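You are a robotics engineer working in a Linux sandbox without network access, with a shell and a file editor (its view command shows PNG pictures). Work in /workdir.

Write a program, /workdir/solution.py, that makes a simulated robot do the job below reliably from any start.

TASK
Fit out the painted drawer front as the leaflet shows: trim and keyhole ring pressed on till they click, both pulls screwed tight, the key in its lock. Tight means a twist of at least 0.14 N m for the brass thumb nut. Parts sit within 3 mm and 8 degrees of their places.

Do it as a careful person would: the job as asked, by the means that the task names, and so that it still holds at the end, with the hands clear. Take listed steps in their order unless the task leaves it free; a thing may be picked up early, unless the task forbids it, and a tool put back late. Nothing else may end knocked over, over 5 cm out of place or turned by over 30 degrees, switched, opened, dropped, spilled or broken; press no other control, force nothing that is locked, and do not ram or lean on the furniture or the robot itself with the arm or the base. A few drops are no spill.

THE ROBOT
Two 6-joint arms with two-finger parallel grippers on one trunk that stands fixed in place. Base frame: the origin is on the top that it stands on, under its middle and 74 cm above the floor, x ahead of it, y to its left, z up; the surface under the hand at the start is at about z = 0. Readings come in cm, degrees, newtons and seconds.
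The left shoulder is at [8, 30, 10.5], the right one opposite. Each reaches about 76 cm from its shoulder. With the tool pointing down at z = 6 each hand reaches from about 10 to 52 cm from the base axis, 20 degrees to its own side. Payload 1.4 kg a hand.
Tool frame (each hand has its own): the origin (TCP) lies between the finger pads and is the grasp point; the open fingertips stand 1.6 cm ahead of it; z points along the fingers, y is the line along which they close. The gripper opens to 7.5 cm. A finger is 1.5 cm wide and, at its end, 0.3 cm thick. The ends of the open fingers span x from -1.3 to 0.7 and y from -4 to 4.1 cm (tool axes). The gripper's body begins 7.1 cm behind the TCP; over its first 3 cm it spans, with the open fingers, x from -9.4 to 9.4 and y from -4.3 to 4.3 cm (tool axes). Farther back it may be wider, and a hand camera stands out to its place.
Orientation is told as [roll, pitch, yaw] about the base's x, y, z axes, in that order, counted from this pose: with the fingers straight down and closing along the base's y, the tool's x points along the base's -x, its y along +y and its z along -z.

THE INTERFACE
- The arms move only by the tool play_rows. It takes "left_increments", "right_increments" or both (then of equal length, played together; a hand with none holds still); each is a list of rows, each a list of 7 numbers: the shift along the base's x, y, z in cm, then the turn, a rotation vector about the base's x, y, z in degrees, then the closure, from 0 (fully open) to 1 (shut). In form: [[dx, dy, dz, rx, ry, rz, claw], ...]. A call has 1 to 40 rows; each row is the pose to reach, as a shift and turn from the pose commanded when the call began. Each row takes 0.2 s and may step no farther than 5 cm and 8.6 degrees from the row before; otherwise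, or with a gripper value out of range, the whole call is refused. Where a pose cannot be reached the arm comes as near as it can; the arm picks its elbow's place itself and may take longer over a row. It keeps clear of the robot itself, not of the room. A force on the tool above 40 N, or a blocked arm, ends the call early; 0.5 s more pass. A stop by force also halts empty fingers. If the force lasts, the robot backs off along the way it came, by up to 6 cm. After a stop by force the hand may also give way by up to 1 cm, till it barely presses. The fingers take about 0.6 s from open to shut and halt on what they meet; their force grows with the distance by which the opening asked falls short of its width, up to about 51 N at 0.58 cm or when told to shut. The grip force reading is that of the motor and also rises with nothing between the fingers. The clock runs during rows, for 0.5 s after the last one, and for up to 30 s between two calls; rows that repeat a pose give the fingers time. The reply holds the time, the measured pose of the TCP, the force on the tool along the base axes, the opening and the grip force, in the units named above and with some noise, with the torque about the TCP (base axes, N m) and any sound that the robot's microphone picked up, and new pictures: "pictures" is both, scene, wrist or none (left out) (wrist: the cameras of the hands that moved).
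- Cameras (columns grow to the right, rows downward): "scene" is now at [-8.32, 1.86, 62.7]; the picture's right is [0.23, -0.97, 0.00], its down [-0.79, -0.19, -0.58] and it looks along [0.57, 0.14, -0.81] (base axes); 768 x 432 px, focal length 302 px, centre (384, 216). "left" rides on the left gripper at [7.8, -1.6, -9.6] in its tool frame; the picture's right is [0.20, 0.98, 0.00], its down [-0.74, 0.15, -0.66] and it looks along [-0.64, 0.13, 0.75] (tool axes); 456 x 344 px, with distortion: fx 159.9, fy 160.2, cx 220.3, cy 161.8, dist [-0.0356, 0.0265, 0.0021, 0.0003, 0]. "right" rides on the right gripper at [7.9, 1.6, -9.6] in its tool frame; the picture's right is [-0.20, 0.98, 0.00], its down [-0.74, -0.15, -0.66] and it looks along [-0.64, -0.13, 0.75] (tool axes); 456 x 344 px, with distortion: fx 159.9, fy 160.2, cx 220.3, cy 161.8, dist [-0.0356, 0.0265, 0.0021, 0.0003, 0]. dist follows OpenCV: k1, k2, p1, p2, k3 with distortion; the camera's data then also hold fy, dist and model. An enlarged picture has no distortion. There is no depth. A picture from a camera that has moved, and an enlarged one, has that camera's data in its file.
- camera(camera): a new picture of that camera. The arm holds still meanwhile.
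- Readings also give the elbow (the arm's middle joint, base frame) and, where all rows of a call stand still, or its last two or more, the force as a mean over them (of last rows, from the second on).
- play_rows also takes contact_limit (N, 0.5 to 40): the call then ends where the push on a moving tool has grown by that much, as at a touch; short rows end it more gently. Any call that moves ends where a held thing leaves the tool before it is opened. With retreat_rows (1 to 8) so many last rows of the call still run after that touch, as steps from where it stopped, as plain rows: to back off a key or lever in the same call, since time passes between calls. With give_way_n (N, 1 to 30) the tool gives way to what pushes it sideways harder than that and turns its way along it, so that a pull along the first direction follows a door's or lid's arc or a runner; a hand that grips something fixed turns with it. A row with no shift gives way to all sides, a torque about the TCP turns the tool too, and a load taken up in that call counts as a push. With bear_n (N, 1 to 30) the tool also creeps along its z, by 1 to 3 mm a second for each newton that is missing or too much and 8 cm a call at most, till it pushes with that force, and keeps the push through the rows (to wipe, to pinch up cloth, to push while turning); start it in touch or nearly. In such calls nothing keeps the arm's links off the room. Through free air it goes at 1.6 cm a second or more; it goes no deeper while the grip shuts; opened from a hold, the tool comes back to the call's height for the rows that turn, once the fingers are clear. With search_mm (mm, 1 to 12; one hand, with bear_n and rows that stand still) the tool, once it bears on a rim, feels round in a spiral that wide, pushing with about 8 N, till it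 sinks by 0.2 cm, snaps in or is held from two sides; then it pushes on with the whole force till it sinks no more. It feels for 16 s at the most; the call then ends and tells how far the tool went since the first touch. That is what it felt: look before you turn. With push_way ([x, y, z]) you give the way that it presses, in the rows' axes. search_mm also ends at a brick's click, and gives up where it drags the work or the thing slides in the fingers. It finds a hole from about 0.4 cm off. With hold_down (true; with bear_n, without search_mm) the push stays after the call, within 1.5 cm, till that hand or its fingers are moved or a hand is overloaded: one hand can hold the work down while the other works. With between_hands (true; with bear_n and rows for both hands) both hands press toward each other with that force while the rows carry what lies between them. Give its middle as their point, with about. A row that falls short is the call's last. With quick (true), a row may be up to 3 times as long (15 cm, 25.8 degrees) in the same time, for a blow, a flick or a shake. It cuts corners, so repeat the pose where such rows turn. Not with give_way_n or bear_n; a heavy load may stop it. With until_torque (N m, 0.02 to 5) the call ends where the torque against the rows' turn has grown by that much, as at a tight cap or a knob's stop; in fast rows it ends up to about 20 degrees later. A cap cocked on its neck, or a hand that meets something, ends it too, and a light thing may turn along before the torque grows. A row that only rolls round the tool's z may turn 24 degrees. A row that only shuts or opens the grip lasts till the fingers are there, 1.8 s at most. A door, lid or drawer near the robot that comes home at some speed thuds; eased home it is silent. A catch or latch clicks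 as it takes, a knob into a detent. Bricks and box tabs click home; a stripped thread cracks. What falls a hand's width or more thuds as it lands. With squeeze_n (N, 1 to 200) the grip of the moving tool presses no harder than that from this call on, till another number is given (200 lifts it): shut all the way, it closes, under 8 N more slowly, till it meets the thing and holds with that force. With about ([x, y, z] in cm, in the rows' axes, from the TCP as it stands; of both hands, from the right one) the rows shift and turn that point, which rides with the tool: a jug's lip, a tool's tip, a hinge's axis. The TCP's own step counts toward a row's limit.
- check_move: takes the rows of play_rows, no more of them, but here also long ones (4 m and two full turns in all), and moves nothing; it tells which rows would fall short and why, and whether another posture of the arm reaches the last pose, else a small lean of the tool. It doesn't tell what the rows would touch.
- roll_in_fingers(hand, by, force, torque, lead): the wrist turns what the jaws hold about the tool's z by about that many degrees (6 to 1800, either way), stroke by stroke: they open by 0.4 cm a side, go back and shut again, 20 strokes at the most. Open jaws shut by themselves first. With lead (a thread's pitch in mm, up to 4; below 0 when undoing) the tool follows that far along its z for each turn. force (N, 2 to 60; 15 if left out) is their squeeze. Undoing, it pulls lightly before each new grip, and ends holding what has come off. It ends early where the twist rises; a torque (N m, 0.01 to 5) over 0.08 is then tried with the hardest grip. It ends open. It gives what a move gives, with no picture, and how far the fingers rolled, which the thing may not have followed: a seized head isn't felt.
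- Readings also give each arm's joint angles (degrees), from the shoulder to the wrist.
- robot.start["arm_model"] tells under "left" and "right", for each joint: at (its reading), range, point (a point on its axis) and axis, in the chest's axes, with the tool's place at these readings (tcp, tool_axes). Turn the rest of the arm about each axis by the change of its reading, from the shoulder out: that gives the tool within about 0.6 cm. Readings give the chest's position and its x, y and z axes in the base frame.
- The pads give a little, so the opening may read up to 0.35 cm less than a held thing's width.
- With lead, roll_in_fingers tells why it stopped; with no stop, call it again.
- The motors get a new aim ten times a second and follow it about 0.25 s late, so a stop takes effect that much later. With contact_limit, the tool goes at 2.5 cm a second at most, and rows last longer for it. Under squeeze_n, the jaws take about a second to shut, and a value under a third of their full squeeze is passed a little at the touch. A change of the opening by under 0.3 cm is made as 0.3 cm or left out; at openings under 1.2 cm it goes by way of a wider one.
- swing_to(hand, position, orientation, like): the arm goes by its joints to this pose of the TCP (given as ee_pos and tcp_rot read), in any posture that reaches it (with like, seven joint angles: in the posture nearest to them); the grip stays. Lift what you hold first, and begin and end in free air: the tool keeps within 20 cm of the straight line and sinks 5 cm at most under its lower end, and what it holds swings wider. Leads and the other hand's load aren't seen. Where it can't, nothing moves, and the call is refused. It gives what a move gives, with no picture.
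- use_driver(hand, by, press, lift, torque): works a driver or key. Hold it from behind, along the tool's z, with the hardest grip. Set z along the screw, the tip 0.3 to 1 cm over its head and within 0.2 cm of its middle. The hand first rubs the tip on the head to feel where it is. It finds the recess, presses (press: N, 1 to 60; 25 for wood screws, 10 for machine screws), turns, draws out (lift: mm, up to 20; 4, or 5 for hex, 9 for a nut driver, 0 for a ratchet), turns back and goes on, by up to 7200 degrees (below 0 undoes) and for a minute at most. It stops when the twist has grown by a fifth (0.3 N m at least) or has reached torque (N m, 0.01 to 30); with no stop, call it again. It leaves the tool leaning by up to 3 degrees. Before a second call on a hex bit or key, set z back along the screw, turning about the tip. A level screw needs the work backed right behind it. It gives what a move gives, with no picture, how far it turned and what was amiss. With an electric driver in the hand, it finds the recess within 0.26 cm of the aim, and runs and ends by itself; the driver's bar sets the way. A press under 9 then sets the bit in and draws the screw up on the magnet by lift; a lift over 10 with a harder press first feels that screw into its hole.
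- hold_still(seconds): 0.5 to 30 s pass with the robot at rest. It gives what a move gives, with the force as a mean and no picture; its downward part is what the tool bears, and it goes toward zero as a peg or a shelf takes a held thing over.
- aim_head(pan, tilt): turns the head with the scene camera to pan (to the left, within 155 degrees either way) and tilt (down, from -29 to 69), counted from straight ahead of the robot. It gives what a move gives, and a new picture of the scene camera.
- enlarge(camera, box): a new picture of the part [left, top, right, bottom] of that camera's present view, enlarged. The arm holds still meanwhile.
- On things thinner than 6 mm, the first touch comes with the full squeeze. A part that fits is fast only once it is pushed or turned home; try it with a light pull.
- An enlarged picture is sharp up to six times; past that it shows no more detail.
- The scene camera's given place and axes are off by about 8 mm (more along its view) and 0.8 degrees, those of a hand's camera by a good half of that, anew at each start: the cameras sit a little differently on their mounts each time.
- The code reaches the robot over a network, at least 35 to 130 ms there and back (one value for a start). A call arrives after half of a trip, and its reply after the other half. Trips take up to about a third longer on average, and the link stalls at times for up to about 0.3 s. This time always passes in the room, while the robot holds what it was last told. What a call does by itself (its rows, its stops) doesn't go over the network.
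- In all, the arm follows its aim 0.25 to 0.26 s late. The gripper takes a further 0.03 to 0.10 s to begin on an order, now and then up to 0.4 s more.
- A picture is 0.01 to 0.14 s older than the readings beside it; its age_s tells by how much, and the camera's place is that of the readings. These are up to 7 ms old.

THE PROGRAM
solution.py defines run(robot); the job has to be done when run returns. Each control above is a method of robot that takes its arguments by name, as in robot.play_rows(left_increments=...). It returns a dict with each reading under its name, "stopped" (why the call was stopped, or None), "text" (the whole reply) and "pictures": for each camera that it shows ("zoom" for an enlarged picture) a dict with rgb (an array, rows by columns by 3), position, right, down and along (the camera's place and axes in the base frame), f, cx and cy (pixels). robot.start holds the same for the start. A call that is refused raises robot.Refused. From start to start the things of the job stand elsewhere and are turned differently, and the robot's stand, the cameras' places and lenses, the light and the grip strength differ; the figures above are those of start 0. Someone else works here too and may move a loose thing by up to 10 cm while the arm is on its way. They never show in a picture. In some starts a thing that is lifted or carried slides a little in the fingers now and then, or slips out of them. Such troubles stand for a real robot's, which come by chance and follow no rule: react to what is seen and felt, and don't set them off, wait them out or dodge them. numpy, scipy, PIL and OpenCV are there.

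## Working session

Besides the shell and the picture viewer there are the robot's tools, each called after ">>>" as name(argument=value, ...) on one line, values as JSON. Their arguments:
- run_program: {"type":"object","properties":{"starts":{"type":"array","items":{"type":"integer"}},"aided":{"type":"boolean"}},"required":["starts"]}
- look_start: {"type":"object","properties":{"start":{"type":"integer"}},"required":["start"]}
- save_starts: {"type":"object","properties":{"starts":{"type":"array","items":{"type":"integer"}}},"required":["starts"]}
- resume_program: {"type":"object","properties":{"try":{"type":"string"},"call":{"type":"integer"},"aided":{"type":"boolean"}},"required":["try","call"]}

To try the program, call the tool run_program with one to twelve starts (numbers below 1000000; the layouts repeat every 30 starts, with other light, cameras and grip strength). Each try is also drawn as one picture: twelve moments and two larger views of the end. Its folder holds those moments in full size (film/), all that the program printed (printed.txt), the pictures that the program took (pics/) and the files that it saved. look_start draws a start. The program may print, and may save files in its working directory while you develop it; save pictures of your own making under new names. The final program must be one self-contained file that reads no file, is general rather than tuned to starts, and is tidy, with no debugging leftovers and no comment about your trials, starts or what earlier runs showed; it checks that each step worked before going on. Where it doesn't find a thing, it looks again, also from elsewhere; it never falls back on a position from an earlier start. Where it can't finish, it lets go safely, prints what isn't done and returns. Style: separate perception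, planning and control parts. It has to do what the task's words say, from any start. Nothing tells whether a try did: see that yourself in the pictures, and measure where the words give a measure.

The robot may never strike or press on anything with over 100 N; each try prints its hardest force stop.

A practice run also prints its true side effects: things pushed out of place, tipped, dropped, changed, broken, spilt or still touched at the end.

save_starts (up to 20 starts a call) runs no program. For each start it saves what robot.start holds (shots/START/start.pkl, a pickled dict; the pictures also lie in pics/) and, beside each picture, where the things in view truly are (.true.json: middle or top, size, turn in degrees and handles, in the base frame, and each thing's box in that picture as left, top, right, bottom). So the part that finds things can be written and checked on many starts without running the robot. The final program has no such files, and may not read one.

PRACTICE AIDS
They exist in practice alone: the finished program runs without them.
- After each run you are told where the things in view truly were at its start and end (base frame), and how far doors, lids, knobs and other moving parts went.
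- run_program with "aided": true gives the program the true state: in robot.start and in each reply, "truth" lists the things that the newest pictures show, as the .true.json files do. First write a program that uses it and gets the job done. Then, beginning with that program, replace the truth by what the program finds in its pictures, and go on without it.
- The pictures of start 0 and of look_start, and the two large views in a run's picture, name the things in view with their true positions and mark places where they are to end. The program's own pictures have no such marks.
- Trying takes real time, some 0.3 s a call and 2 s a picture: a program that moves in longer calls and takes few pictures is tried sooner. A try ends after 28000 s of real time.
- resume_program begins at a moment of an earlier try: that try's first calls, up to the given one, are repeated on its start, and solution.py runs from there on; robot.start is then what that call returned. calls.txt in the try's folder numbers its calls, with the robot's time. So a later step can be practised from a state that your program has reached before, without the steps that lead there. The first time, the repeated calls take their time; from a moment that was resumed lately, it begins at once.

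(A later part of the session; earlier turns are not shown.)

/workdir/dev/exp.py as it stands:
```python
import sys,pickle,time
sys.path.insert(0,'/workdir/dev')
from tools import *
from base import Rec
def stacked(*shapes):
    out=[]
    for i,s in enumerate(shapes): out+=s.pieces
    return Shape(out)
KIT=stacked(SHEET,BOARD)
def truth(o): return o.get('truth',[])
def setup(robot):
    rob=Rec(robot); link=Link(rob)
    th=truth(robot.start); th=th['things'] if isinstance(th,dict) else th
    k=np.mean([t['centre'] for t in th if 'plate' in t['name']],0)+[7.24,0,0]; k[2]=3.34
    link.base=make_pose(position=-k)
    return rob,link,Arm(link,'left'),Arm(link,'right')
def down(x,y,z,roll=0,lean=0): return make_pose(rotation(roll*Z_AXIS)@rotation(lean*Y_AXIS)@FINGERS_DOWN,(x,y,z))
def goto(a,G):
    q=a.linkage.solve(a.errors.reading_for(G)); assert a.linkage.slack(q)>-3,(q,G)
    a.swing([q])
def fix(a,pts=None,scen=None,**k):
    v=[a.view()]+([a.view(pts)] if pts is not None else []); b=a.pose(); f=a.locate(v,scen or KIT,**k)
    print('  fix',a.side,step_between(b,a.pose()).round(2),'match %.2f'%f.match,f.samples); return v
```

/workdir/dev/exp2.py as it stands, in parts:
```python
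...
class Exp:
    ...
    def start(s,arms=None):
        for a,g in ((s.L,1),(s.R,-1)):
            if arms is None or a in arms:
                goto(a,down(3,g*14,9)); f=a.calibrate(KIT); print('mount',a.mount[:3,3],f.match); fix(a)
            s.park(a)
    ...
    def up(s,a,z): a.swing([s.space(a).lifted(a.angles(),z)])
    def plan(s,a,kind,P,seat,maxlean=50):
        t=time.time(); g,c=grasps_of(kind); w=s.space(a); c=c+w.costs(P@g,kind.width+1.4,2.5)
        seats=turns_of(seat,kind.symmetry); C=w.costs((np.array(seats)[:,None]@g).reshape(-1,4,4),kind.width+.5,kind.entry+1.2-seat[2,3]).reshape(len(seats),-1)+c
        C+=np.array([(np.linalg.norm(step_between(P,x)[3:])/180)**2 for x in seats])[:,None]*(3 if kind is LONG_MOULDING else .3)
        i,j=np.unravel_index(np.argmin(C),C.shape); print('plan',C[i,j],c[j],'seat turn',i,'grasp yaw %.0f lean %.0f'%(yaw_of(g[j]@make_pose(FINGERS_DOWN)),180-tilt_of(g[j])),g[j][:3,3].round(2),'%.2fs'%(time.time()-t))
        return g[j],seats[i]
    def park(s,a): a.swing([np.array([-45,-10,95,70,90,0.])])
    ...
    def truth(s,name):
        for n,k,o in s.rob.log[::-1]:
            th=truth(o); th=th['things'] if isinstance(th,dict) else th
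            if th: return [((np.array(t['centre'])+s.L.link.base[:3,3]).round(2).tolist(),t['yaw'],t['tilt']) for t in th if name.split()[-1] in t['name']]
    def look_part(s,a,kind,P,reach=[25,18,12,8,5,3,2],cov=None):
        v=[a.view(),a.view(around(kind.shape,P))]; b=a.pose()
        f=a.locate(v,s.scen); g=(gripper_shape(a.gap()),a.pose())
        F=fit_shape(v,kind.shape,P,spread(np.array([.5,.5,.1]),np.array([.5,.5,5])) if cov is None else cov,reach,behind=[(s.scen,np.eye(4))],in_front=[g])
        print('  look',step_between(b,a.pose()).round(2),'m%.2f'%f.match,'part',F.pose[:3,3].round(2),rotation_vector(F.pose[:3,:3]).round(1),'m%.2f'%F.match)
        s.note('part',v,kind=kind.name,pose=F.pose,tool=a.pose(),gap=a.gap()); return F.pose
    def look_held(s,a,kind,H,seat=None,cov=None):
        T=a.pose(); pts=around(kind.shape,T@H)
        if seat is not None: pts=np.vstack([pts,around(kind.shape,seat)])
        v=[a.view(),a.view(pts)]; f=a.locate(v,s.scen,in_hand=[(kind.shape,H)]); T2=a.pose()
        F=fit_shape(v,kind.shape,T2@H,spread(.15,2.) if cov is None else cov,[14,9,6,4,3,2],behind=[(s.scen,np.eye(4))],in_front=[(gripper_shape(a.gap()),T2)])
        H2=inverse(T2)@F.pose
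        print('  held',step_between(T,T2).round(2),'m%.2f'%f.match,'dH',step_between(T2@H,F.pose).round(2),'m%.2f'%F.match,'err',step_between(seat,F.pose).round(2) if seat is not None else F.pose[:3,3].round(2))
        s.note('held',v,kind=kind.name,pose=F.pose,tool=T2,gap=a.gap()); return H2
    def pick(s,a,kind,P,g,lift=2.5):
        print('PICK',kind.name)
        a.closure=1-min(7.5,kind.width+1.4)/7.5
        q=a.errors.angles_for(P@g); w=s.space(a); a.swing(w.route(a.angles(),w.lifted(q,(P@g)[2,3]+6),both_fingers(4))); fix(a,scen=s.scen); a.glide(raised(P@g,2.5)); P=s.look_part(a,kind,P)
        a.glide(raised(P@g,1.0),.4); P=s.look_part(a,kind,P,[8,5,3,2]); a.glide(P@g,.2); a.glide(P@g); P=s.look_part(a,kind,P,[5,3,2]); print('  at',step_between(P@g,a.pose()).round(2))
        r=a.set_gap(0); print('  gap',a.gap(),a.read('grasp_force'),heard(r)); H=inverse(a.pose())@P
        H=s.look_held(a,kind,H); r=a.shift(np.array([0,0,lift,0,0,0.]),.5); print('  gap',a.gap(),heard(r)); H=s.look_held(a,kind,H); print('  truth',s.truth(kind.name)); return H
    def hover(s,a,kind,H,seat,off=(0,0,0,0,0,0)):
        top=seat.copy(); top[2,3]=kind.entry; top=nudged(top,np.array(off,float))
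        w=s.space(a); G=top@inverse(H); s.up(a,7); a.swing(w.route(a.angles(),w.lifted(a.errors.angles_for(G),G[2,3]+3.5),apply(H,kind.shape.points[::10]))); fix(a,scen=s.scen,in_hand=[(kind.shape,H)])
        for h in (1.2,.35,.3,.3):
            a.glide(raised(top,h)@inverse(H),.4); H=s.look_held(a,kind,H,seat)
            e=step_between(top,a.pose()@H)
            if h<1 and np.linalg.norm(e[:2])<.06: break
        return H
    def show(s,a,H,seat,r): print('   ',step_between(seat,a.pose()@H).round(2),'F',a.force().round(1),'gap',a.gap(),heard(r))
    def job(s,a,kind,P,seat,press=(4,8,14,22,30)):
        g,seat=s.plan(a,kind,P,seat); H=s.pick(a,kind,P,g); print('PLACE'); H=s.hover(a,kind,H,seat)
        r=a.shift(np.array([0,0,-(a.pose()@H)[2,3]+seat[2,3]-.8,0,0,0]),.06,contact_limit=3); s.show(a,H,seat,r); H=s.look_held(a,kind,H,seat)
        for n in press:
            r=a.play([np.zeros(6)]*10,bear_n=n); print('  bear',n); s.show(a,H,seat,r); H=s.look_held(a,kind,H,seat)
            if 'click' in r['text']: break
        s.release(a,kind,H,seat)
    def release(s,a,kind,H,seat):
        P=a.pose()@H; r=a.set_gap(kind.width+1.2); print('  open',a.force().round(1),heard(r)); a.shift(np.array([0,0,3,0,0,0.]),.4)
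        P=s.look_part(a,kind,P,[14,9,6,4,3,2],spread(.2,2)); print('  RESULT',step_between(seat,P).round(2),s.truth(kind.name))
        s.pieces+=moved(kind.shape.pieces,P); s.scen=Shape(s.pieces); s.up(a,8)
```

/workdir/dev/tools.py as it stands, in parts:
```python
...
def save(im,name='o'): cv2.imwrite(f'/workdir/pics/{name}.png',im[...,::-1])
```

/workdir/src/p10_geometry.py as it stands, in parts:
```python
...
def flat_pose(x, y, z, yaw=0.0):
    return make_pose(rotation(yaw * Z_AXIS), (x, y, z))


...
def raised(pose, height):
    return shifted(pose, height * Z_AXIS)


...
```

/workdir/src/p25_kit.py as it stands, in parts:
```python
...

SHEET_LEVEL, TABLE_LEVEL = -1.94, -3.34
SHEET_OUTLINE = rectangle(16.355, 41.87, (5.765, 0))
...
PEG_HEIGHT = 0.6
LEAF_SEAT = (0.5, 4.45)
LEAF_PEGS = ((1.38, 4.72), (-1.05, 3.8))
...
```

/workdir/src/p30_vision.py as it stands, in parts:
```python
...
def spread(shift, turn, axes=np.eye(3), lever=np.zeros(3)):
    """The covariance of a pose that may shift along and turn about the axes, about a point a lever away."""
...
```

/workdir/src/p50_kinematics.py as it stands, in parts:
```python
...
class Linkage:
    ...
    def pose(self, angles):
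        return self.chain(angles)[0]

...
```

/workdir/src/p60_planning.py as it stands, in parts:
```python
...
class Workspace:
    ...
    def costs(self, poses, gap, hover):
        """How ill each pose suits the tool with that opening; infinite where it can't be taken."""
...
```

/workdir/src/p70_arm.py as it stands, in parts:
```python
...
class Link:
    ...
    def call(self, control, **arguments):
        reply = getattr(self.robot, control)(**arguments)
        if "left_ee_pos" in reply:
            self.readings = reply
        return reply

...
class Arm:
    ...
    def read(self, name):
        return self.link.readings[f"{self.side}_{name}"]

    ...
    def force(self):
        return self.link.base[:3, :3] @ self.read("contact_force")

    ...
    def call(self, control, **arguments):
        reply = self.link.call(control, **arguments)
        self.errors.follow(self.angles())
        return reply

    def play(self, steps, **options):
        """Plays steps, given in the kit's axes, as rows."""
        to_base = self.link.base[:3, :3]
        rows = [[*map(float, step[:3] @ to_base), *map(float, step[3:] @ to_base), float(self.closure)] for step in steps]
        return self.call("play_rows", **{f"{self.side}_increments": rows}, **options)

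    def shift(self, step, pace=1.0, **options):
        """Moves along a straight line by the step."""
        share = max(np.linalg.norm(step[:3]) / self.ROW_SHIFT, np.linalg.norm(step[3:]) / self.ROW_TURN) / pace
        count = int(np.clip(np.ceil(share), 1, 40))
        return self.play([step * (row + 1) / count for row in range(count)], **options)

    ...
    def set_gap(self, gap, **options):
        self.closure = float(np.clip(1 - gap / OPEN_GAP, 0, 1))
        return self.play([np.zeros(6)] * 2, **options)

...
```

```bash
cd /workdir; cat $(ls -d runs/*|tail -1)/printed.txt | cut -c1-260
```

```text
mount [  8.493  -1.601 -10.359] 0.8134180212881588
  fix left [-0.14 -0.33 -0.19 -1.93 -0.3   1.72] match 0.96 896
mount [ 7.992  1.762 -8.499] 0.865043844795556
  fix right [ 0.01 -0.23 -0.27  0.16  1.2   0.62] match 0.95 921
plan 0.7989638501564219 0.7352431342799665 seat turn 0 grasp yaw -90 lean 6 [-0.    0.21  1.76] 0.03s
PICK long moulding
  fix left [-0.15 -0.09 -0.26  0.47 -0.2   0.05] match 0.89 673
  look [-0.   -0.08  0.08  0.06 -0.24 -0.16] m0.84 part [14.57 -0.01 -1.99] [0.2 1.2 0. ] m0.92
  look [-0.03  0.01 -0.05  0.04  0.05  0.04] m0.84 part [14.57 -0.04 -2.  ] [ 0.   1.3 -0. ] m0.89
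  look [ 0.02 -0.    0.04  0.03 -0.1   0.04] m0.86 part [14.57 -0.03 -2.  ] [ 0.   1.4 -0. ] m0.86
  at [-0.04 -0.02 -0.21 -0.02  0.03  0.03]
  gap 1.52 51.0 []
  held [ 0.01  0.01 -0.01 -0.   -0.01 -0.  ] m0.84 dH [-0.05 -0.02  0.    0.02  0.11 -0.02] m0.89 err [14.53 -0.05 -2.  ]
  gap 1.52 []
  held [-0.02 -0.05 -0.01  0.05 -0.09  0.04] m0.85 dH [-0.   -0.   -0.01  0.08 -0.09  0.01] m0.90 err [14.56  0.08  0.1 ]
  truth [([14.56, 0.1, 0.86], -90.0, 0), ([10.76, 29.0, -1.24], -90.0, 0), ([19.36, 0.0, -1.24], -90.0, 0), ([-12.24, -29.4, -2.64], 177.0, 0)]
PLACE
  fix left [ 0.07  0.08 -0.07  0.12  0.05  0.21] match 0.91 557
  held [ 0.    0.05  0.01  0.06 -0.05 -0.03] m0.84 dH [-0.04  0.06  0.07  0.54  0.42  0.1 ] m0.81 err [ 0.01 -0.04  2.17  0.21  0.3   0.11]
  held [ 0.02  0.02 -0.02  0.04 -0.05  0.1 ] m0.80 dH [ 0.04 -0.01 -0.01 -0.16 -2.29 -0.01] m0.83 err [-0.01  0.05  0.79  0.25 -2.44  0.12]
    [-0.09  0.03  0.58  0.24 -2.53  0.13] F [0.8 0.7 0.8] gap 1.52 ["stopped in row 3 (left hand): the force on the tool changed by as much as was asked; the commanded pose now lies on the row's line, as far along as the tool got"]
  held [ 0.02  0.   -0.04 -0.02  0.03  0.  ] m0.80 dH [-0.    0.    0.   -0.09  0.29  0.03] m0.84 err [-0.07  0.03  0.54  0.13 -2.21  0.16]
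  bear 4
    [-0.05  0.01  0.12  0.03 -2.3   0.26] F [ 2.  -0.9  3.8] gap 1.52 []
  held [-0.    0.    0.04  0.   -0.04 -0.03] m0.80 dH [-0.02 -0.03 -0.02  0.22  2.05 -0.12] m0.83 err [-0.07 -0.01  0.14  0.25 -0.29  0.12]
  bear 8
    [-0.09 -0.05  0.1  -0.06 -0.58  0.04] F [ 0.8 -0.6  7. ] gap 1.52 []
  held [ 0.03  0.03  0.03  0.01 -0.03  0.08] m0.81 dH [-0.01 -0.01 -0.01  0.08  0.77 -0.07] m0.85 err [-0.07 -0.03  0.12  0.03  0.15  0.05]
  bear 14
    [-0.05 -0.04 -0.03 -0.5  -0.52  0.1 ] F [ 0.4  1.7 11.6] gap 1.52 ['heard: snap']
  held [ 0.03  0.01  0.05 -0.02 -0.08  0.  ] m0.79 dH [-0.01 -0.02 -0.03  0.38  1.33 -0.12] m0.90 err [-0.03 -0.06 -0.02 -0.13  0.74 -0.01]
  bear 22
    [-0.04 -0.09 -0.08 -0.25  0.36  0.12] F [-0.5  0.  19. ] gap 1.52 []
  held [ 0.01  0.03  0.05 -0.01 -0.01 -0.02] m0.79 dH [-0.    0.02  0.02  0.17  0.38 -0.13] m0.90 err [-0.03 -0.05 -0.01 -0.08  0.73 -0.02]
  bear 30
    [-0.09 -0.12 -0.1  -0.41  0.05  0.14] F [-1.2  1.9 27. ] gap 1.55 []
  held [ 0.06  0.07  0.1   0.04 -0.16  0.05] m0.79 dH [-0.   -0.01 -0.01  0.26  0.37 -0.19] m0.93 err [-0.02 -0.06 -0.01 -0.11  0.26 -0.  ]
  open [-2.7  2.3 26.1] []
  look [ 0.01 -0.   -0.08  0.09 -0.05 -0.07] m0.52 part [ 7.08 -0.07 -0.01] [-0.1  0.8 -0.1] m0.90
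  RESULT [-0.02 -0.07 -0.01 -0.14  0.83 -0.11] [([7.06, 0.0, 0.76], -90.0, 0), ([10.76, 29.0, -1.24], -90.0, 0), ([19.36, 0.0, -1.24], -90.0, 0), ([-12.24, -29.4, -2.64], 177.0, 0)]
plan 0.0038630195351298325 0.00016767270560130344 seat turn 0 grasp yaw -90 lean 0 [-0.   0.1  1.7] 0.03s
PICK short moulding
  fix left [ 0.07 -0.21  0.13 -0.32 -0.41 -0.09] match 0.96 595
  look [-0.04 -0.11  0.07 -0.18  0.03  0.12] m0.92 part [10.79 28.99 -1.98] [-0.   1.4 90.2] m0.84
  look [ 0.01  0.06  0.03  0.04 -0.01 -0.01] m0.88 part [10.8  28.99 -2.  ] [ 0.   1.9 90.2] m0.84
  look [ 0.    0.08 -0.01 -0.07 -0.01  0.03] m0.85 part [10.83 28.98 -1.91] [ 0.1  2.  90.1] m0.80
  at [ 0.03  0.16 -0.18 -0.18 -0.11 -0.01]
  gap 1.52 51.4 []
  held [ 0.01  0.02  0.01 -0.03 -0.03  0.04] m0.86 dH [-0.05  0.16 -0.09 -0.3   0.09 -0.01] m0.85 err [10.79 29.16 -1.99]
  gap 1.52 []
  held [ 0.1  -0.01 -0.01 -0.1  -0.28  0.02] m0.90 dH [-0.02 -0.01 -0.    0.4   0.14  0.02] m0.85 err [10.87 29.15 -0.02]
  truth [([7.06, 0.0, 0.76], -90.0, 0), ([10.86, 29.2, 0.66], -90.0, 0), ([19.36, 0.0, -1.24], -90.0, 0), ([-12.24, -29.4, -2.64], 177.0, 0)]
PLACE
  fix left [-0.04 -0.04 -0.06 -0.24  0.15  0.02] match 0.88 826
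  held [-0.   -0.03 -0.01 -0.05  0.13  0.09] m0.87 dH [-0.01 -0.    0.04  0.73  0.3  -0.05] m0.85 err [ 0.01 -0.05  2.06  0.57 -0.14  0.03]
  held [-0.02  0.   -0.02  0.06  0.09 -0.05] m0.86 dH [ 0.07  0.   -0.08 -1.05 -0.56 -0.11] m0.81 err [ 0.06 -0.    0.81 -0.49 -0.83 -0.14]
  held [ 0.01 -0.04  0.02 -0.08 -0.03  0.  ] m0.85 dH [ 0.01 -0.   -0.01 -0.17 -0.01  0.01] m0.80 err [-0.01  0.08  0.64 -0.41  0.2  -0.03]
  held [ 0.04  0.02 -0.01 -0.   -0.08  0.11] m0.85 dH [ 0.01  0.01 -0.01 -0.03 -0.07  0.04] m0.79 err [-0.02  0.09  0.79 -0.13  0.15  0.03]
    [ 0.03 -0.03  0.07 -0.22  0.05  0.02] F [ 0.2  0.4 -0.4] gap 1.52 ["stopped in row 8 (left hand): the force on the tool changed by as much as was asked; the commanded pose now lies on the row's line, as far along as the tool got"]
  held [ 0.    0.03  0.01  0.03 -0.02  0.04] m0.86 dH [-0.   -0.01  0.01 -0.02 -0.01 -0.06] m0.78 err [ 0.03 -0.01  0.09 -0.21  0.02  0.  ]
  bear 4
    [ 0.06 -0.01  0.03 -0.21 -0.08  0.1 ] F [ 0.1 -0.7  5.3] gap 1.52 []
  held [-0.01 -0.    0.   -0.01  0.04 -0.06] m0.85 dH [-0.01 -0.    0.01  0.02  0.19  0.02] m0.78 err [ 0.03 -0.01  0.05 -0.19  0.15  0.06]
  bear 8
    [ 0.03 -0.01  0.02 -0.19  0.15  0.06] F [1.7 0.6 8.6] gap 1.52 []
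  held [-0.    0.    0.01 -0.01  0.   -0.02] m0.86 dH [ 0.01 -0.    0.   -0.05  0.04 -0.01] m0.79 err [ 0.04 -0.01  0.03 -0.25  0.19  0.03]
  bear 14
    [ 0.06  0.02 -0.02 -0.24  0.08  0.03] F [ 2.2 -0.2 14.9] gap 1.52 []
  held [-0.01 -0.02  0.01 -0.02  0.   -0.02] m0.86 dH [-0.01 -0.01  0.01 -0.13  0.26  0.02] m0.78 err [ 0.04 -0.01  0.   -0.39  0.35  0.03]
  bear 22
    [ 0.1  -0.01 -0.16 -0.39  0.05  0.03] F [ 2.7  0.7 21.3] gap 1.52 ['heard: snap']
  held [-0.02 -0.01  0.05 -0.05  0.    0.02] m0.85 dH [-0.03  0.    0.04 -0.66  1.21 -0.01] m0.79 err [ 0.05 -0.01 -0.07 -1.11  1.25  0.05]
  bear 30
    [-0.15  0.05 -0.3  -1.2   0.95  0.13] F [ 1.   0.3 30. ] gap 1.52 []
  held [ 0.03  0.01  0.04  0.16 -0.11  0.16] m0.22 dH [-0.   -0.01  0.    0.11  0.89  0.01] m0.79 err [-0.11  0.05 -0.25 -0.94  1.72  0.31]
  open [-0.3 -0.3 28.2] []
  look [ 0.   -0.12 -0.07 -0.25  0.04 -0.25] m0.66 part [ 0.06 22.09 -0.06] [ 0.2  1.6 90.1] m0.79
  RESULT [ 0.06 -0.01 -0.06 -0.86  1.14  0.08] [([7.06, 0.0, 0.76], -90.0, 0), ([-0.04, 22.1, 0.76], -90.0, 0), ([19.36, 0.0, -1.24], -90.0, 0), ([-12.24, -29.4, -2.64], 177.0, 0)]
plan 1.1294179307635352 0.057807409670121795 seat turn 0 grasp yaw 45 lean 0 [-0.07 -0.07  1.7 ] 0.06s
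PICK rosette
  fix left [-0.03 -0.06  0.11 -0.43 -0.03 -0.04] match 0.95 224
  look [-0.05  0.17 -0.06  0.    0.21  0.26] m0.92 part [19.25 25.02 -2.01] [-0.6  0.5 -0. ] m0.81
  look [ 0.04 -0.08  0.05 -0.03 -0.13 -0.12] m0.89 part [19.25 25.02 -2.  ] [-0.7  0.6  0.1] m0.79
  look [ 0.04  0.09  0.03 -0.05 -0.07  0.11] m0.89 part [19.25 25.02 -1.99] [-0.5  0.5  0.1] m0.78
  at [ 0.1  -0.   -0.1  -0.2   0.03 -0.07]
  gap 3.2 51.0 []
  held [-0.   -0.02  0.   -0.03  0.01 -0.06] m0.89 dH [ 0.06 -0.03  0.    0.27  0.09  0.14] m0.75 err [19.3  24.97 -1.98]
  gap 3.2 []
  held [ 0.05  0.01 -0.02 -0.11 -0.08  0.07] m0.91 dH [-0.   -0.01  0.01 -0.49  0.12 -0.08] m0.76 err [19.3  24.93  0.09]
  truth [([19.36, 24.9, 0.86], -90.0, 0), ([20.06, 31.5, -1.24], -90.0, 0), ([14.86, -27.7, -1.24], 102.0, 0)]
PLACE
  fix left [-0.01  0.05  0.03 -0.29 -0.03  0.1 ] match 0.92 860
  held [ 0.03  0.01  0.01 -0.18  0.03  0.06] m0.76 dH [ 0.   -0.    0.01 -0.81  0.57  0.17] m0.76 err [ 0.06 -0.03  2.13 -0.92 -0.22  0.25]
  held [ 0.    0.   -0.03 -0.03  0.11  0.05] m0.72 dH [ 0.01  0.   -0.   -0.16 -0.12 -0.24] m0.71 err [-0.04 -0.06  0.96 -0.42  0.26 -0.12]
  held [-0.01 -0.01 -0.01 -0.04  0.07  0.  ] m0.72 dH [-0.    0.01 -0.01  0.16 -0.06 -0.08] m0.70 err [ 0.05 -0.05  0.78  0.2   0.19  0.02]
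  held [-0.03 -0.03 -0.03  0.05  0.11 -0.08] m0.71 dH [ 0.   -0.01  0.01 -0.03  0.02  0.11] m0.72 err [-0.12 -0.04  0.65  0.08  0.17  0.13]
    [-0.05 -0.06  0.14  0.1  -0.27  0.12] F [0.7 0.3 0.8] gap 3.2 ["stopped in row 6 (left hand): the force on the tool changed by as much as was asked; the commanded pose now lies on the row's line, as far along as the tool got"]
  held [ 0.04  0.01  0.02  0.01 -0.06  0.01] m0.71 dH [ 0.    0.02 -0.   -0.2   0.3   0.01] m0.74 err [-0.01 -0.04  0.16 -0.09 -0.03  0.13]
  bear 4
    [ 0.02 -0.03  0.11 -0.16 -0.1   0.22] F [ 1.1 -1.   4.2] gap 3.2 []
  held [-0.01 -0.01  0.01  0.02  0.03 -0.06] m0.71 dH [ 0.    0.02 -0.01  0.23  0.03  0.1 ] m0.74 err [ 0.01 -0.02  0.1   0.09 -0.03  0.26]
  bear 8
    [ 0.02 -0.04 -0.07  0.1  -0.18  0.16] F [2.1 0.9 9.1] gap 3.2 ['heard: snap']
  held [ 0.01  0.03  0.02  0.01 -0.01  0.09] m0.71 dH [-0.01 -0.   -0.   -0.61  0.71 -0.09] m0.69 err [ 0.02 -0.01 -0.05 -0.49  0.51  0.17]
  bear 14
    [ 0.04  0.04 -0.1  -0.71  0.01  0.24] F [ 1.5 -0.6 13.2] gap 3.2 []
  held [-0.   -0.03  0.04 -0.04 -0.02 -0.07] m0.71 dH [-0.01 -0.01  0.    0.45  0.42 -0.05] m0.70 err [ 0.02  0.   -0.06 -0.29  0.41  0.12]
  bear 22
    [ 0.02  0.01 -0.13 -0.71 -0.16 -0.02] F [ 0.2  1.6 19.4] gap 3.2 []
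  held [ 0.02 -0.01  0.05 -0.08 -0.06  0.05] m0.72 dH [-0.02 -0.    0.03  0.14  0.87 -0.06] m0.68 err [ 0.02 -0.01 -0.05 -0.65  0.65 -0.03]
  bear 30
    [-0.13  0.   -0.28 -1.06  0.51  0.03] F [ 1.3  1.5 29.1] gap 3.23 []
  held [ 0.14 -0.01  0.18 -0.07 -0.41 -0.04] m0.72 dH [ 0.01  0.02  0.04  0.75  0.22 -0.6 ] m0.70 err [ 0.03  0.01 -0.07 -0.38  0.32 -0.61]
  open [ 0.2  0.9 27.8] []
  look [-0.11 -0.12 -0.18 -0.15  0.33 -0.06] m0.62 part [ 7.12 22.09 -0.05] [-0.2  0.8 -0.5] m0.71
  RESULT [ 0.02 -0.01 -0.05 -0.21  0.83 -0.5 ] [([7.06, 22.1, 0.76], -90.0, 0), ([20.06, 31.5, -1.24], -90.0, 0), ([14.86, -27.7, -1.24], 102.0, 0)]
plan 0.10380092588234775 0.00018740969876623087 seat turn 0 grasp yaw 22 lean 0 [-0.09 -0.04  1.7 ] 0.02s
PICK left leaf
  fix left [ 0.1  -0.07 -0.01 -0.26 -0.3  -0.23] match 0.89 221
  look [-0.01 -0.    0.04 -0.08 -0.09  0.04] m0.95 part [ 8.17 38.57 -2.  ] [-0.1  0.2 -0.1] m0.94
  look [-0.    0.06  0.02  0.05 -0.03  0.05] m0.96 part [ 8.2  38.57 -1.99] [ 0.   0.1 -0.2] m0.92
  look [-0.01 -0.05 -0.02 -0.08  0.05 -0.13] m0.96 part [ 8.14 38.58 -1.98] [-0.   0.1 -0.1] m0.93
  at [ 0.03 -0.08 -0.25 -0.36  0.38  0.1 ]
  gap 3.65 50.9 []
  held [ 0.    0.02  0.01  0.   -0.03  0.04] m0.96 dH [ 0.12 -0.16 -0.01 -0.   -0.02  0.76] m0.90 err [ 8.26 38.45 -1.97]
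  gap 3.65 []
  held [-0.02  0.04  0.03  0.06 -0.    0.24] m0.89 dH [ 0.   -0.   -0.01  0.13 -0.07  0.01] m0.89 err [ 8.19 38.39  0.03]
  truth [([8.26, 38.4, 0.66], -89.0, 0), ([8.06, -38.5, -1.34], -90.0, 0)]
PLACE
  fix left [ 0.    0.02 -0.07 -0.13  0.01 -0.01] match 0.90 1042
  held [-0.07  0.02 -0.01 -0.1   0.24 -0.21] m0.87 dH [ 0.   -0.   -0.   -0.07  0.1  -0.04] m0.92 err [-0.07  0.03  2.01 -0.5   0.03 -0.02]
  held [ 0.01  0.03 -0.12  0.05  0.05  0.14] m0.78 dH [-0.01 -0.   -0.01 -0.02  0.06  0.13] m0.91 err [ 0.01  0.03  0.97 -0.2   0.    0.07]
    [ 0.02 -0.02  0.49 -0.26  0.18  0.07] F [-0.3  0.8  0.8] gap 3.65 ["stopped in row 6 (left hand): the force on the tool changed by as much as was asked; the commanded pose now lies on the row's line, as far along as the tool got"]
  held [ 0.01 -0.    0.1  -0.12  0.02  0.05] m0.87 dH [0.   0.   0.04 0.11 0.34 0.01] m0.91 err [ 0.04 -0.02  0.63 -0.26  0.55  0.13]
  bear 4
    [ 0.03  0.05  0.14 -0.09  0.37  0.14] F [0.3 0.  4.6] gap 3.65 []
  held [ 0.   -0.01  0.02 -0.13  0.1  -0.  ] m0.86 dH [ 0.01  0.   -0.03 -0.17 -0.2  -0.02] m0.92 err [ 0.04  0.03  0.13 -0.38  0.27  0.12]
  bear 8
    [ 0.03 -0.03  0.08 -0.75  0.13  0.11] F [0.3 0.1 7.4] gap 3.65 []
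  held [ 0.01  0.    0.02 -0.03  0.05 -0.  ] m0.86 dH [ 0.    0.    0.    0.   -0.    0.02] m0.92 err [ 0.04 -0.02  0.11 -0.78  0.17  0.13]
  bear 14
    [ 0.04 -0.01 -0.03 -1.07 -0.18  0.12] F [ 2.4 -0.5 14.2] gap 3.65 ['heard: snap']
  held [-0.    0.01  0.05 -0.03  0.03 -0.04] m0.86 dH [-0.01  0.01 -0.    0.68  0.5   0.09] m0.93 err [ 0.03  0.01  0.02 -0.42  0.35  0.18]
  bear 22
    [ 0.03  0.02 -0.   -0.95 -0.19  0.17] F [ 2.5 -2.5 20.3] gap 3.67 []
  held [-0.   -0.01  0.05 -0.05 -0.01 -0.01] m0.86 dH [-0.    0.   -0.03  0.61  0.58  0.03] m0.93 err [ 0.03  0.01  0.02 -0.38  0.37  0.19]
  bear 30
    [-0.14  0.1  -0.15 -0.48  0.64  0.09] F [ 2.9 -1.1 28.1] gap 3.67 []
  held [ 0.13 -0.08  0.14 -0.25 -0.26 -0.  ] m0.86 dH [ 0.03 -0.01  0.01  0.42 -0.07  0.1 ] m0.94 err [ 0.03  0.01  0.01 -0.32  0.31  0.18]
  open [ 0.9  0.8 27.2] ['heard: pop']
  look [-0.1   0.04 -0.16  0.1   0.38  0.1 ] m0.77 part [0.56 4.42 0.02] [-0.1  0.5 -0. ] m0.96
  RESULT [ 0.06 -0.03  0.02 -0.07  0.53 -0.04] [([0.56, 4.4, 0.66], -90.0, 0), ([8.06, -38.5, -1.34], -90.0, 0)]
```

```bash
cd /workdir
sed -i 's/SHEET_LEVEL, TABLE_LEVEL = -1.94, -3.34/SHEET_LEVEL, TABLE_LEVEL = -2.0, -3.4/; s/LEAF_SEAT = (0.5, 4.45)/LEAF_SEAT = (0.55, 4.43)/' src/p25_kit.py
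sed -i 's/+\[7.24,0,0\]; k\[2\]=3.34/+[7.2,0,0]; k[2]=3.4/' dev/exp.py
python3 - <<'E'
p='/workdir/dev/exp2.py'; s=open(p).read()
s=s.replace("if 'click' in r['text']: break","if 'snap' in r['text']: break")
s=s.replace("P=a.pose()@H; r=a.set_gap(kind.width+1.2)","""if a.force()[2]>3: r=a.play([np.zeros(6)]*10,bear_n=1); print('  relieve'); s.show(a,H,seat,r)
        P=a.pose()@H; r=a.set_gap(kind.width+1.0)""")
s=s.replace("def plan(s,a,kind,P,seat,maxlean=50):\n","def plan(s,a,kind,P,seat,drop=0):\n").replace("C=w.costs((np.array(seats)[:,None]@g)","C=w.costs((np.array([raised(x,drop) for x in seats])[:,None]@g)")
s=s.replace("P=s.look_part(a,kind,P,[14,9,6,4,3,2],spread(.2,2))","P=s.look_part(a,kind,seat if kind is not NUT else P,[14,9,6,4,3,2],spread(.2,2))")
s+='''
    def lay(s,a,kind,P,seat,drop):
        g,seat=s.plan(a,kind,P,seat,drop); H=s.pick(a,kind,P,g,lift=4 if kind is KEY else 2.5); print('PLACE'); H=s.hover(a,kind,H,seat)
        for i in range(6):
            z=(a.pose()@H)[2,3]-seat[2,3]-drop
            if z<.08 or a.force()[2]>8: break
            r=a.shift(np.array([0,0,-min(z,.5),0,0,0]),.06,contact_limit=4); s.show(a,H,seat,r); H=s.look_held(a,kind,H,seat)
        return H,seat
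'''
open(p,'w').write(s)
E
cat > solution.py <<'E'
import sys
sys.path.insert(0,'/workdir/dev')
from exp2 import *
def run(robot):
    rob,link,L,R=setup(robot)
    try:
        W=Exp(rob,L,R); W.start()
        W.job(L,RING,flat_pose(20.2,38.45,SHEET_LEVEL),RING.seats[0])
        H,seat=W.lay(L,PLATE,flat_pose(-7.2,34.5,SHEET_LEVEL+.8),PLATE.seats[0],.5); W.release(L,PLATE,H,seat)
        H,seat=W.lay(L,BAIL,flat_pose(1.05,33.5,SHEET_LEVEL+.4),BAIL.seats[0],.1); W.release(L,BAIL,H,seat)
        W.park(L)
        H,seat=W.lay(R,KEY,flat_pose(20.3,-38.5,SHEET_LEVEL),KEY.seats[0],-1); W.release(R,KEY,H,seat)
        W.park(R)
        P=flat_pose(15.3,39,SHEET_LEVEL); g,seat=W.plan(L,NUT,P,NUT.seats[1]); H=W.pick(L,NUT,P,g); H=W.hover(L,NUT,H,seat)
        r=L.shift(np.array([0,0,-1.5,0,0,0]),.06,contact_limit=3); W.show(L,H,seat,r); H=W.look_held(L,NUT,H,seat)
        r=L.play([np.zeros(6)]*10,bear_n=5); W.show(L,H,seat,r); H=W.look_held(L,NUT,H,seat)
        print('NUT CALL',len(rob.log))
        r=L.call('roll_in_fingers',hand='left',by=360,force=15,torque=.2,lead=1); print(r['text']); H=W.look_held(L,NUT,H,seat); print(W.truth('nut'))
    finally: rob.save(); pickle.dump(W.log,open('W.pkl','wb'))
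E
```

```text
(no output)
```

>>> run_program(starts=[12], aided=true)

```text
start 12: the program ran to its end; ended at 234 s after 265 calls; force stops 0; side effects: none; picture: runs/013_start12/film.png
truly, at the start (base frame, cm): brass back plate middle [22.0, 36.5, 2.9], turned -90.0 degrees; brass bail pull middle [28.1, 35.5, 2.2], turned -90.0 degrees; brass back plate middle [22.0, -32.5, 2.9], turned -90.0 degrees; brass bail pull middle [28.1, -31.5, 2.2], turned -90.0 degrees; drawer key middle [49.5, -36.5, 4.3], turned -90.0 degrees; long moulding middle [43.8, 2.0, 2.1], turned -90.0 degrees; short moulding middle [40.0, 31.0, 2.1], turned -90.0 degrees; left carved leaf middle [37.3, 40.5, 2.0], turned -90.0 degrees; corner rosette middle [48.5, 27.0, 2.1], turned -90.0 degrees; corner rosette middle [49.3, 33.5, 2.1], turned -90.0 degrees; brass thumb nut middle [31.0, 49.4, 1.0], turned -166.0 degrees; brass thumb nut middle [44.5, 41.0, 2.6], turned 90.0 degrees; long moulding middle [48.6, 2.0, 2.1], turned -90.0 degrees; short moulding middle [17.0, -27.4, 0.7], turned 177.0 degrees; right carved leaf middle [37.3, -36.5, 2.0], turned -90.0 degrees; corner rosette middle [44.1, -25.7, 2.1], turned 102.0 degrees
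truly, at the end (base frame, cm): brass back plate middle [30.8, 15.5, 4.1], turned -91.0 degrees; brass bail pull middle [28.8, 15.5, 4.2], turned -90.0 degrees; brass back plate middle [22.0, -32.5, 2.9], turned -90.0 degrees; brass bail pull middle [28.1, -31.5, 2.2], turned -90.0 degrees; drawer key middle [29.6, 2.0, 5.1], turned -91.0 degrees; long moulding middle [43.8, 2.0, 2.1], turned -90.0 degrees; short moulding middle [40.0, 31.0, 2.1], turned -90.0 degrees; left carved leaf middle [37.3, 40.5, 2.0], turned -90.0 degrees; corner rosette middle [48.5, 27.0, 2.1], turned -90.0 degrees; corner rosette middle [49.3, 33.5, 2.1], turned -90.0 degrees; brass thumb nut middle [31.0, 49.4, 1.0], turned -166.0 degrees; brass thumb nut middle [30.9, 18.7, 6.2], turned 29.0 degrees; long moulding middle [48.6, 2.0, 2.1], turned -90.0 degrees; short moulding middle [17.0, -27.4, 0.7], turned 177.0 degrees; right carved leaf middle [37.3, -36.5, 2.0], turned -90.0 degrees; corner rosette middle [44.1, -25.7, 2.1], turned 102.0 degrees
.1  -0.    0.28 -1.43  0.07] m0.69 err [15.2  38.87 -1.82]
  gap 2.1 []
  held [-0.02  0.07  0.01 -0.08 -0.02  0.09] m0.96 dH [ 0.02  0.01  0.03  0.71 -1.01  0.08] m0.64 err [15.13 38.85  0.22]
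  truth [([1.8, 47.4, -2.4], -166.0, 120), ([15.3, 38.9, 1.2], 90.0, 1)]
  fix left [-0.06  0.09 -0.    0.14  0.22  0.11] match 0.90 1157
  held [-0.03  0.01  0.06  0.01 -0.06 -0.06] m0.78 dH [-0.01  0.01 -0.   -0.23 -0.1  -0.02] m0.76 err [-0.03 -0.04  2.33 -0.33 -0.78 -0.23]
  held [-0.   -0.04  0.01 -0.02 -0.02 -0.03] m0.78 dH [ 0.04 -0.03 -0.05  0.1  -0.12  0.06] m0.76 err [ 0.03 -0.07  1.1   0.14 -0.05 -0.17]
  held [-0.06  0.01 -0.01  0.14  0.16 -0.  ] m0.79 dH [-0.11  0.11  0.05  0.62  0.32 -0.01] m0.75 err [-0.27  0.26  1.03  0.98  0.76 -0.07]
  held [-0.03  0.01  0.01  0.02  0.05 -0.01] m0.77 dH [ 0.04 -0.05 -0.08 -0.4  -0.77  0.29] m0.73 err [-0.03  0.03  0.87 -0.22 -0.41  0.31]
    [-0.07 -0.03  0.91 -0.22 -0.41  0.31] F [1.2 0.3 2.1] gap 2.05 ["stopped in row 3 (left hand): the force on the tool changed by as much as was asked; the commanded pose now lies on the row's line, as far along as the tool got"]
  held [ 0.02  0.04 -0.02  0.02  0.01  0.  ] m0.77 dH [ 0.03  0.02 -0.01  0.16 -0.35  0.06] m0.75 err [-0.02  0.03  0.88 -0.03 -0.76  0.37]
    [ 0.    0.08  0.83 -0.04 -0.9   0.37] F [ 1.  -1.3  6.2] gap 2.05 []
  held [-0.01 -0.02  0.02 -0.06 -0.01 -0.  ] m0.78 dH [ 0.01 -0.02 -0.01  0.76  0.01  0.25] m0.73 err [ 0.01  0.03  0.84  0.66 -0.91  0.61]
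NUT CALL 263
t: 233.9
left_ee_pos: [31.0, 18.94, 7.19]
left_tcp_rot: [-0.5, 2.9, -46.4]
left_contact_force: [0.4, 0.1, -0.6]
left_mean force: [0.41, -0.26, 0.28]
left_moment: [0.01, -0.01, 0.04]
left_finger_gap: 7.5
left_grasp_force: 0.1
left_joint angles: [27.2, 13.0, 0.0, 102.7, 67.1, 90.5, -19.2]
left_elbow: [13.11, 26.4, 36.2]
right_ee_pos: [25.38, -49.24, 20.65]
right_tcp_rot: [0.4, -24.2, -44.7]
right_contact_force: [-0.2, 0.0, -0.2]
right_mean force: [0.02, 0.13, 0.04]
right_moment: [0.01, -0.01, -0.02]
right_finger_gap: 1.43
right_grasp_force: 0.1
right_joint angles: [-45.1, -9.8, 0.0, 95.4, 70.2, 89.4, -0.4]
right_elbow: [4.32, -28.2, 36.5]
chest position: [0.02, -0.0, 10.51]
chest axes: [[1.0, 0.0, 0.0], [0.0, 1.0, 0.0], [0.0, 0.0, 1.0]]
head pan, tilt: [4.2, 58.3]
fingers rolled: 360.0
strokes: 3
  held [ 0.06  0.02  0.   -0.03 -0.12  0.12] m0.75 dH [-0.05  0.2  -0.02 -0.44 -1.16  0.02] m0.72 err [-0.1   0.09  0.94 -0.38 -2.6   2.96]
[([1.8, 47.4, -2.4], -166.0, 120), ([1.7, 16.7, 2.8], 29.0, 0)]
```

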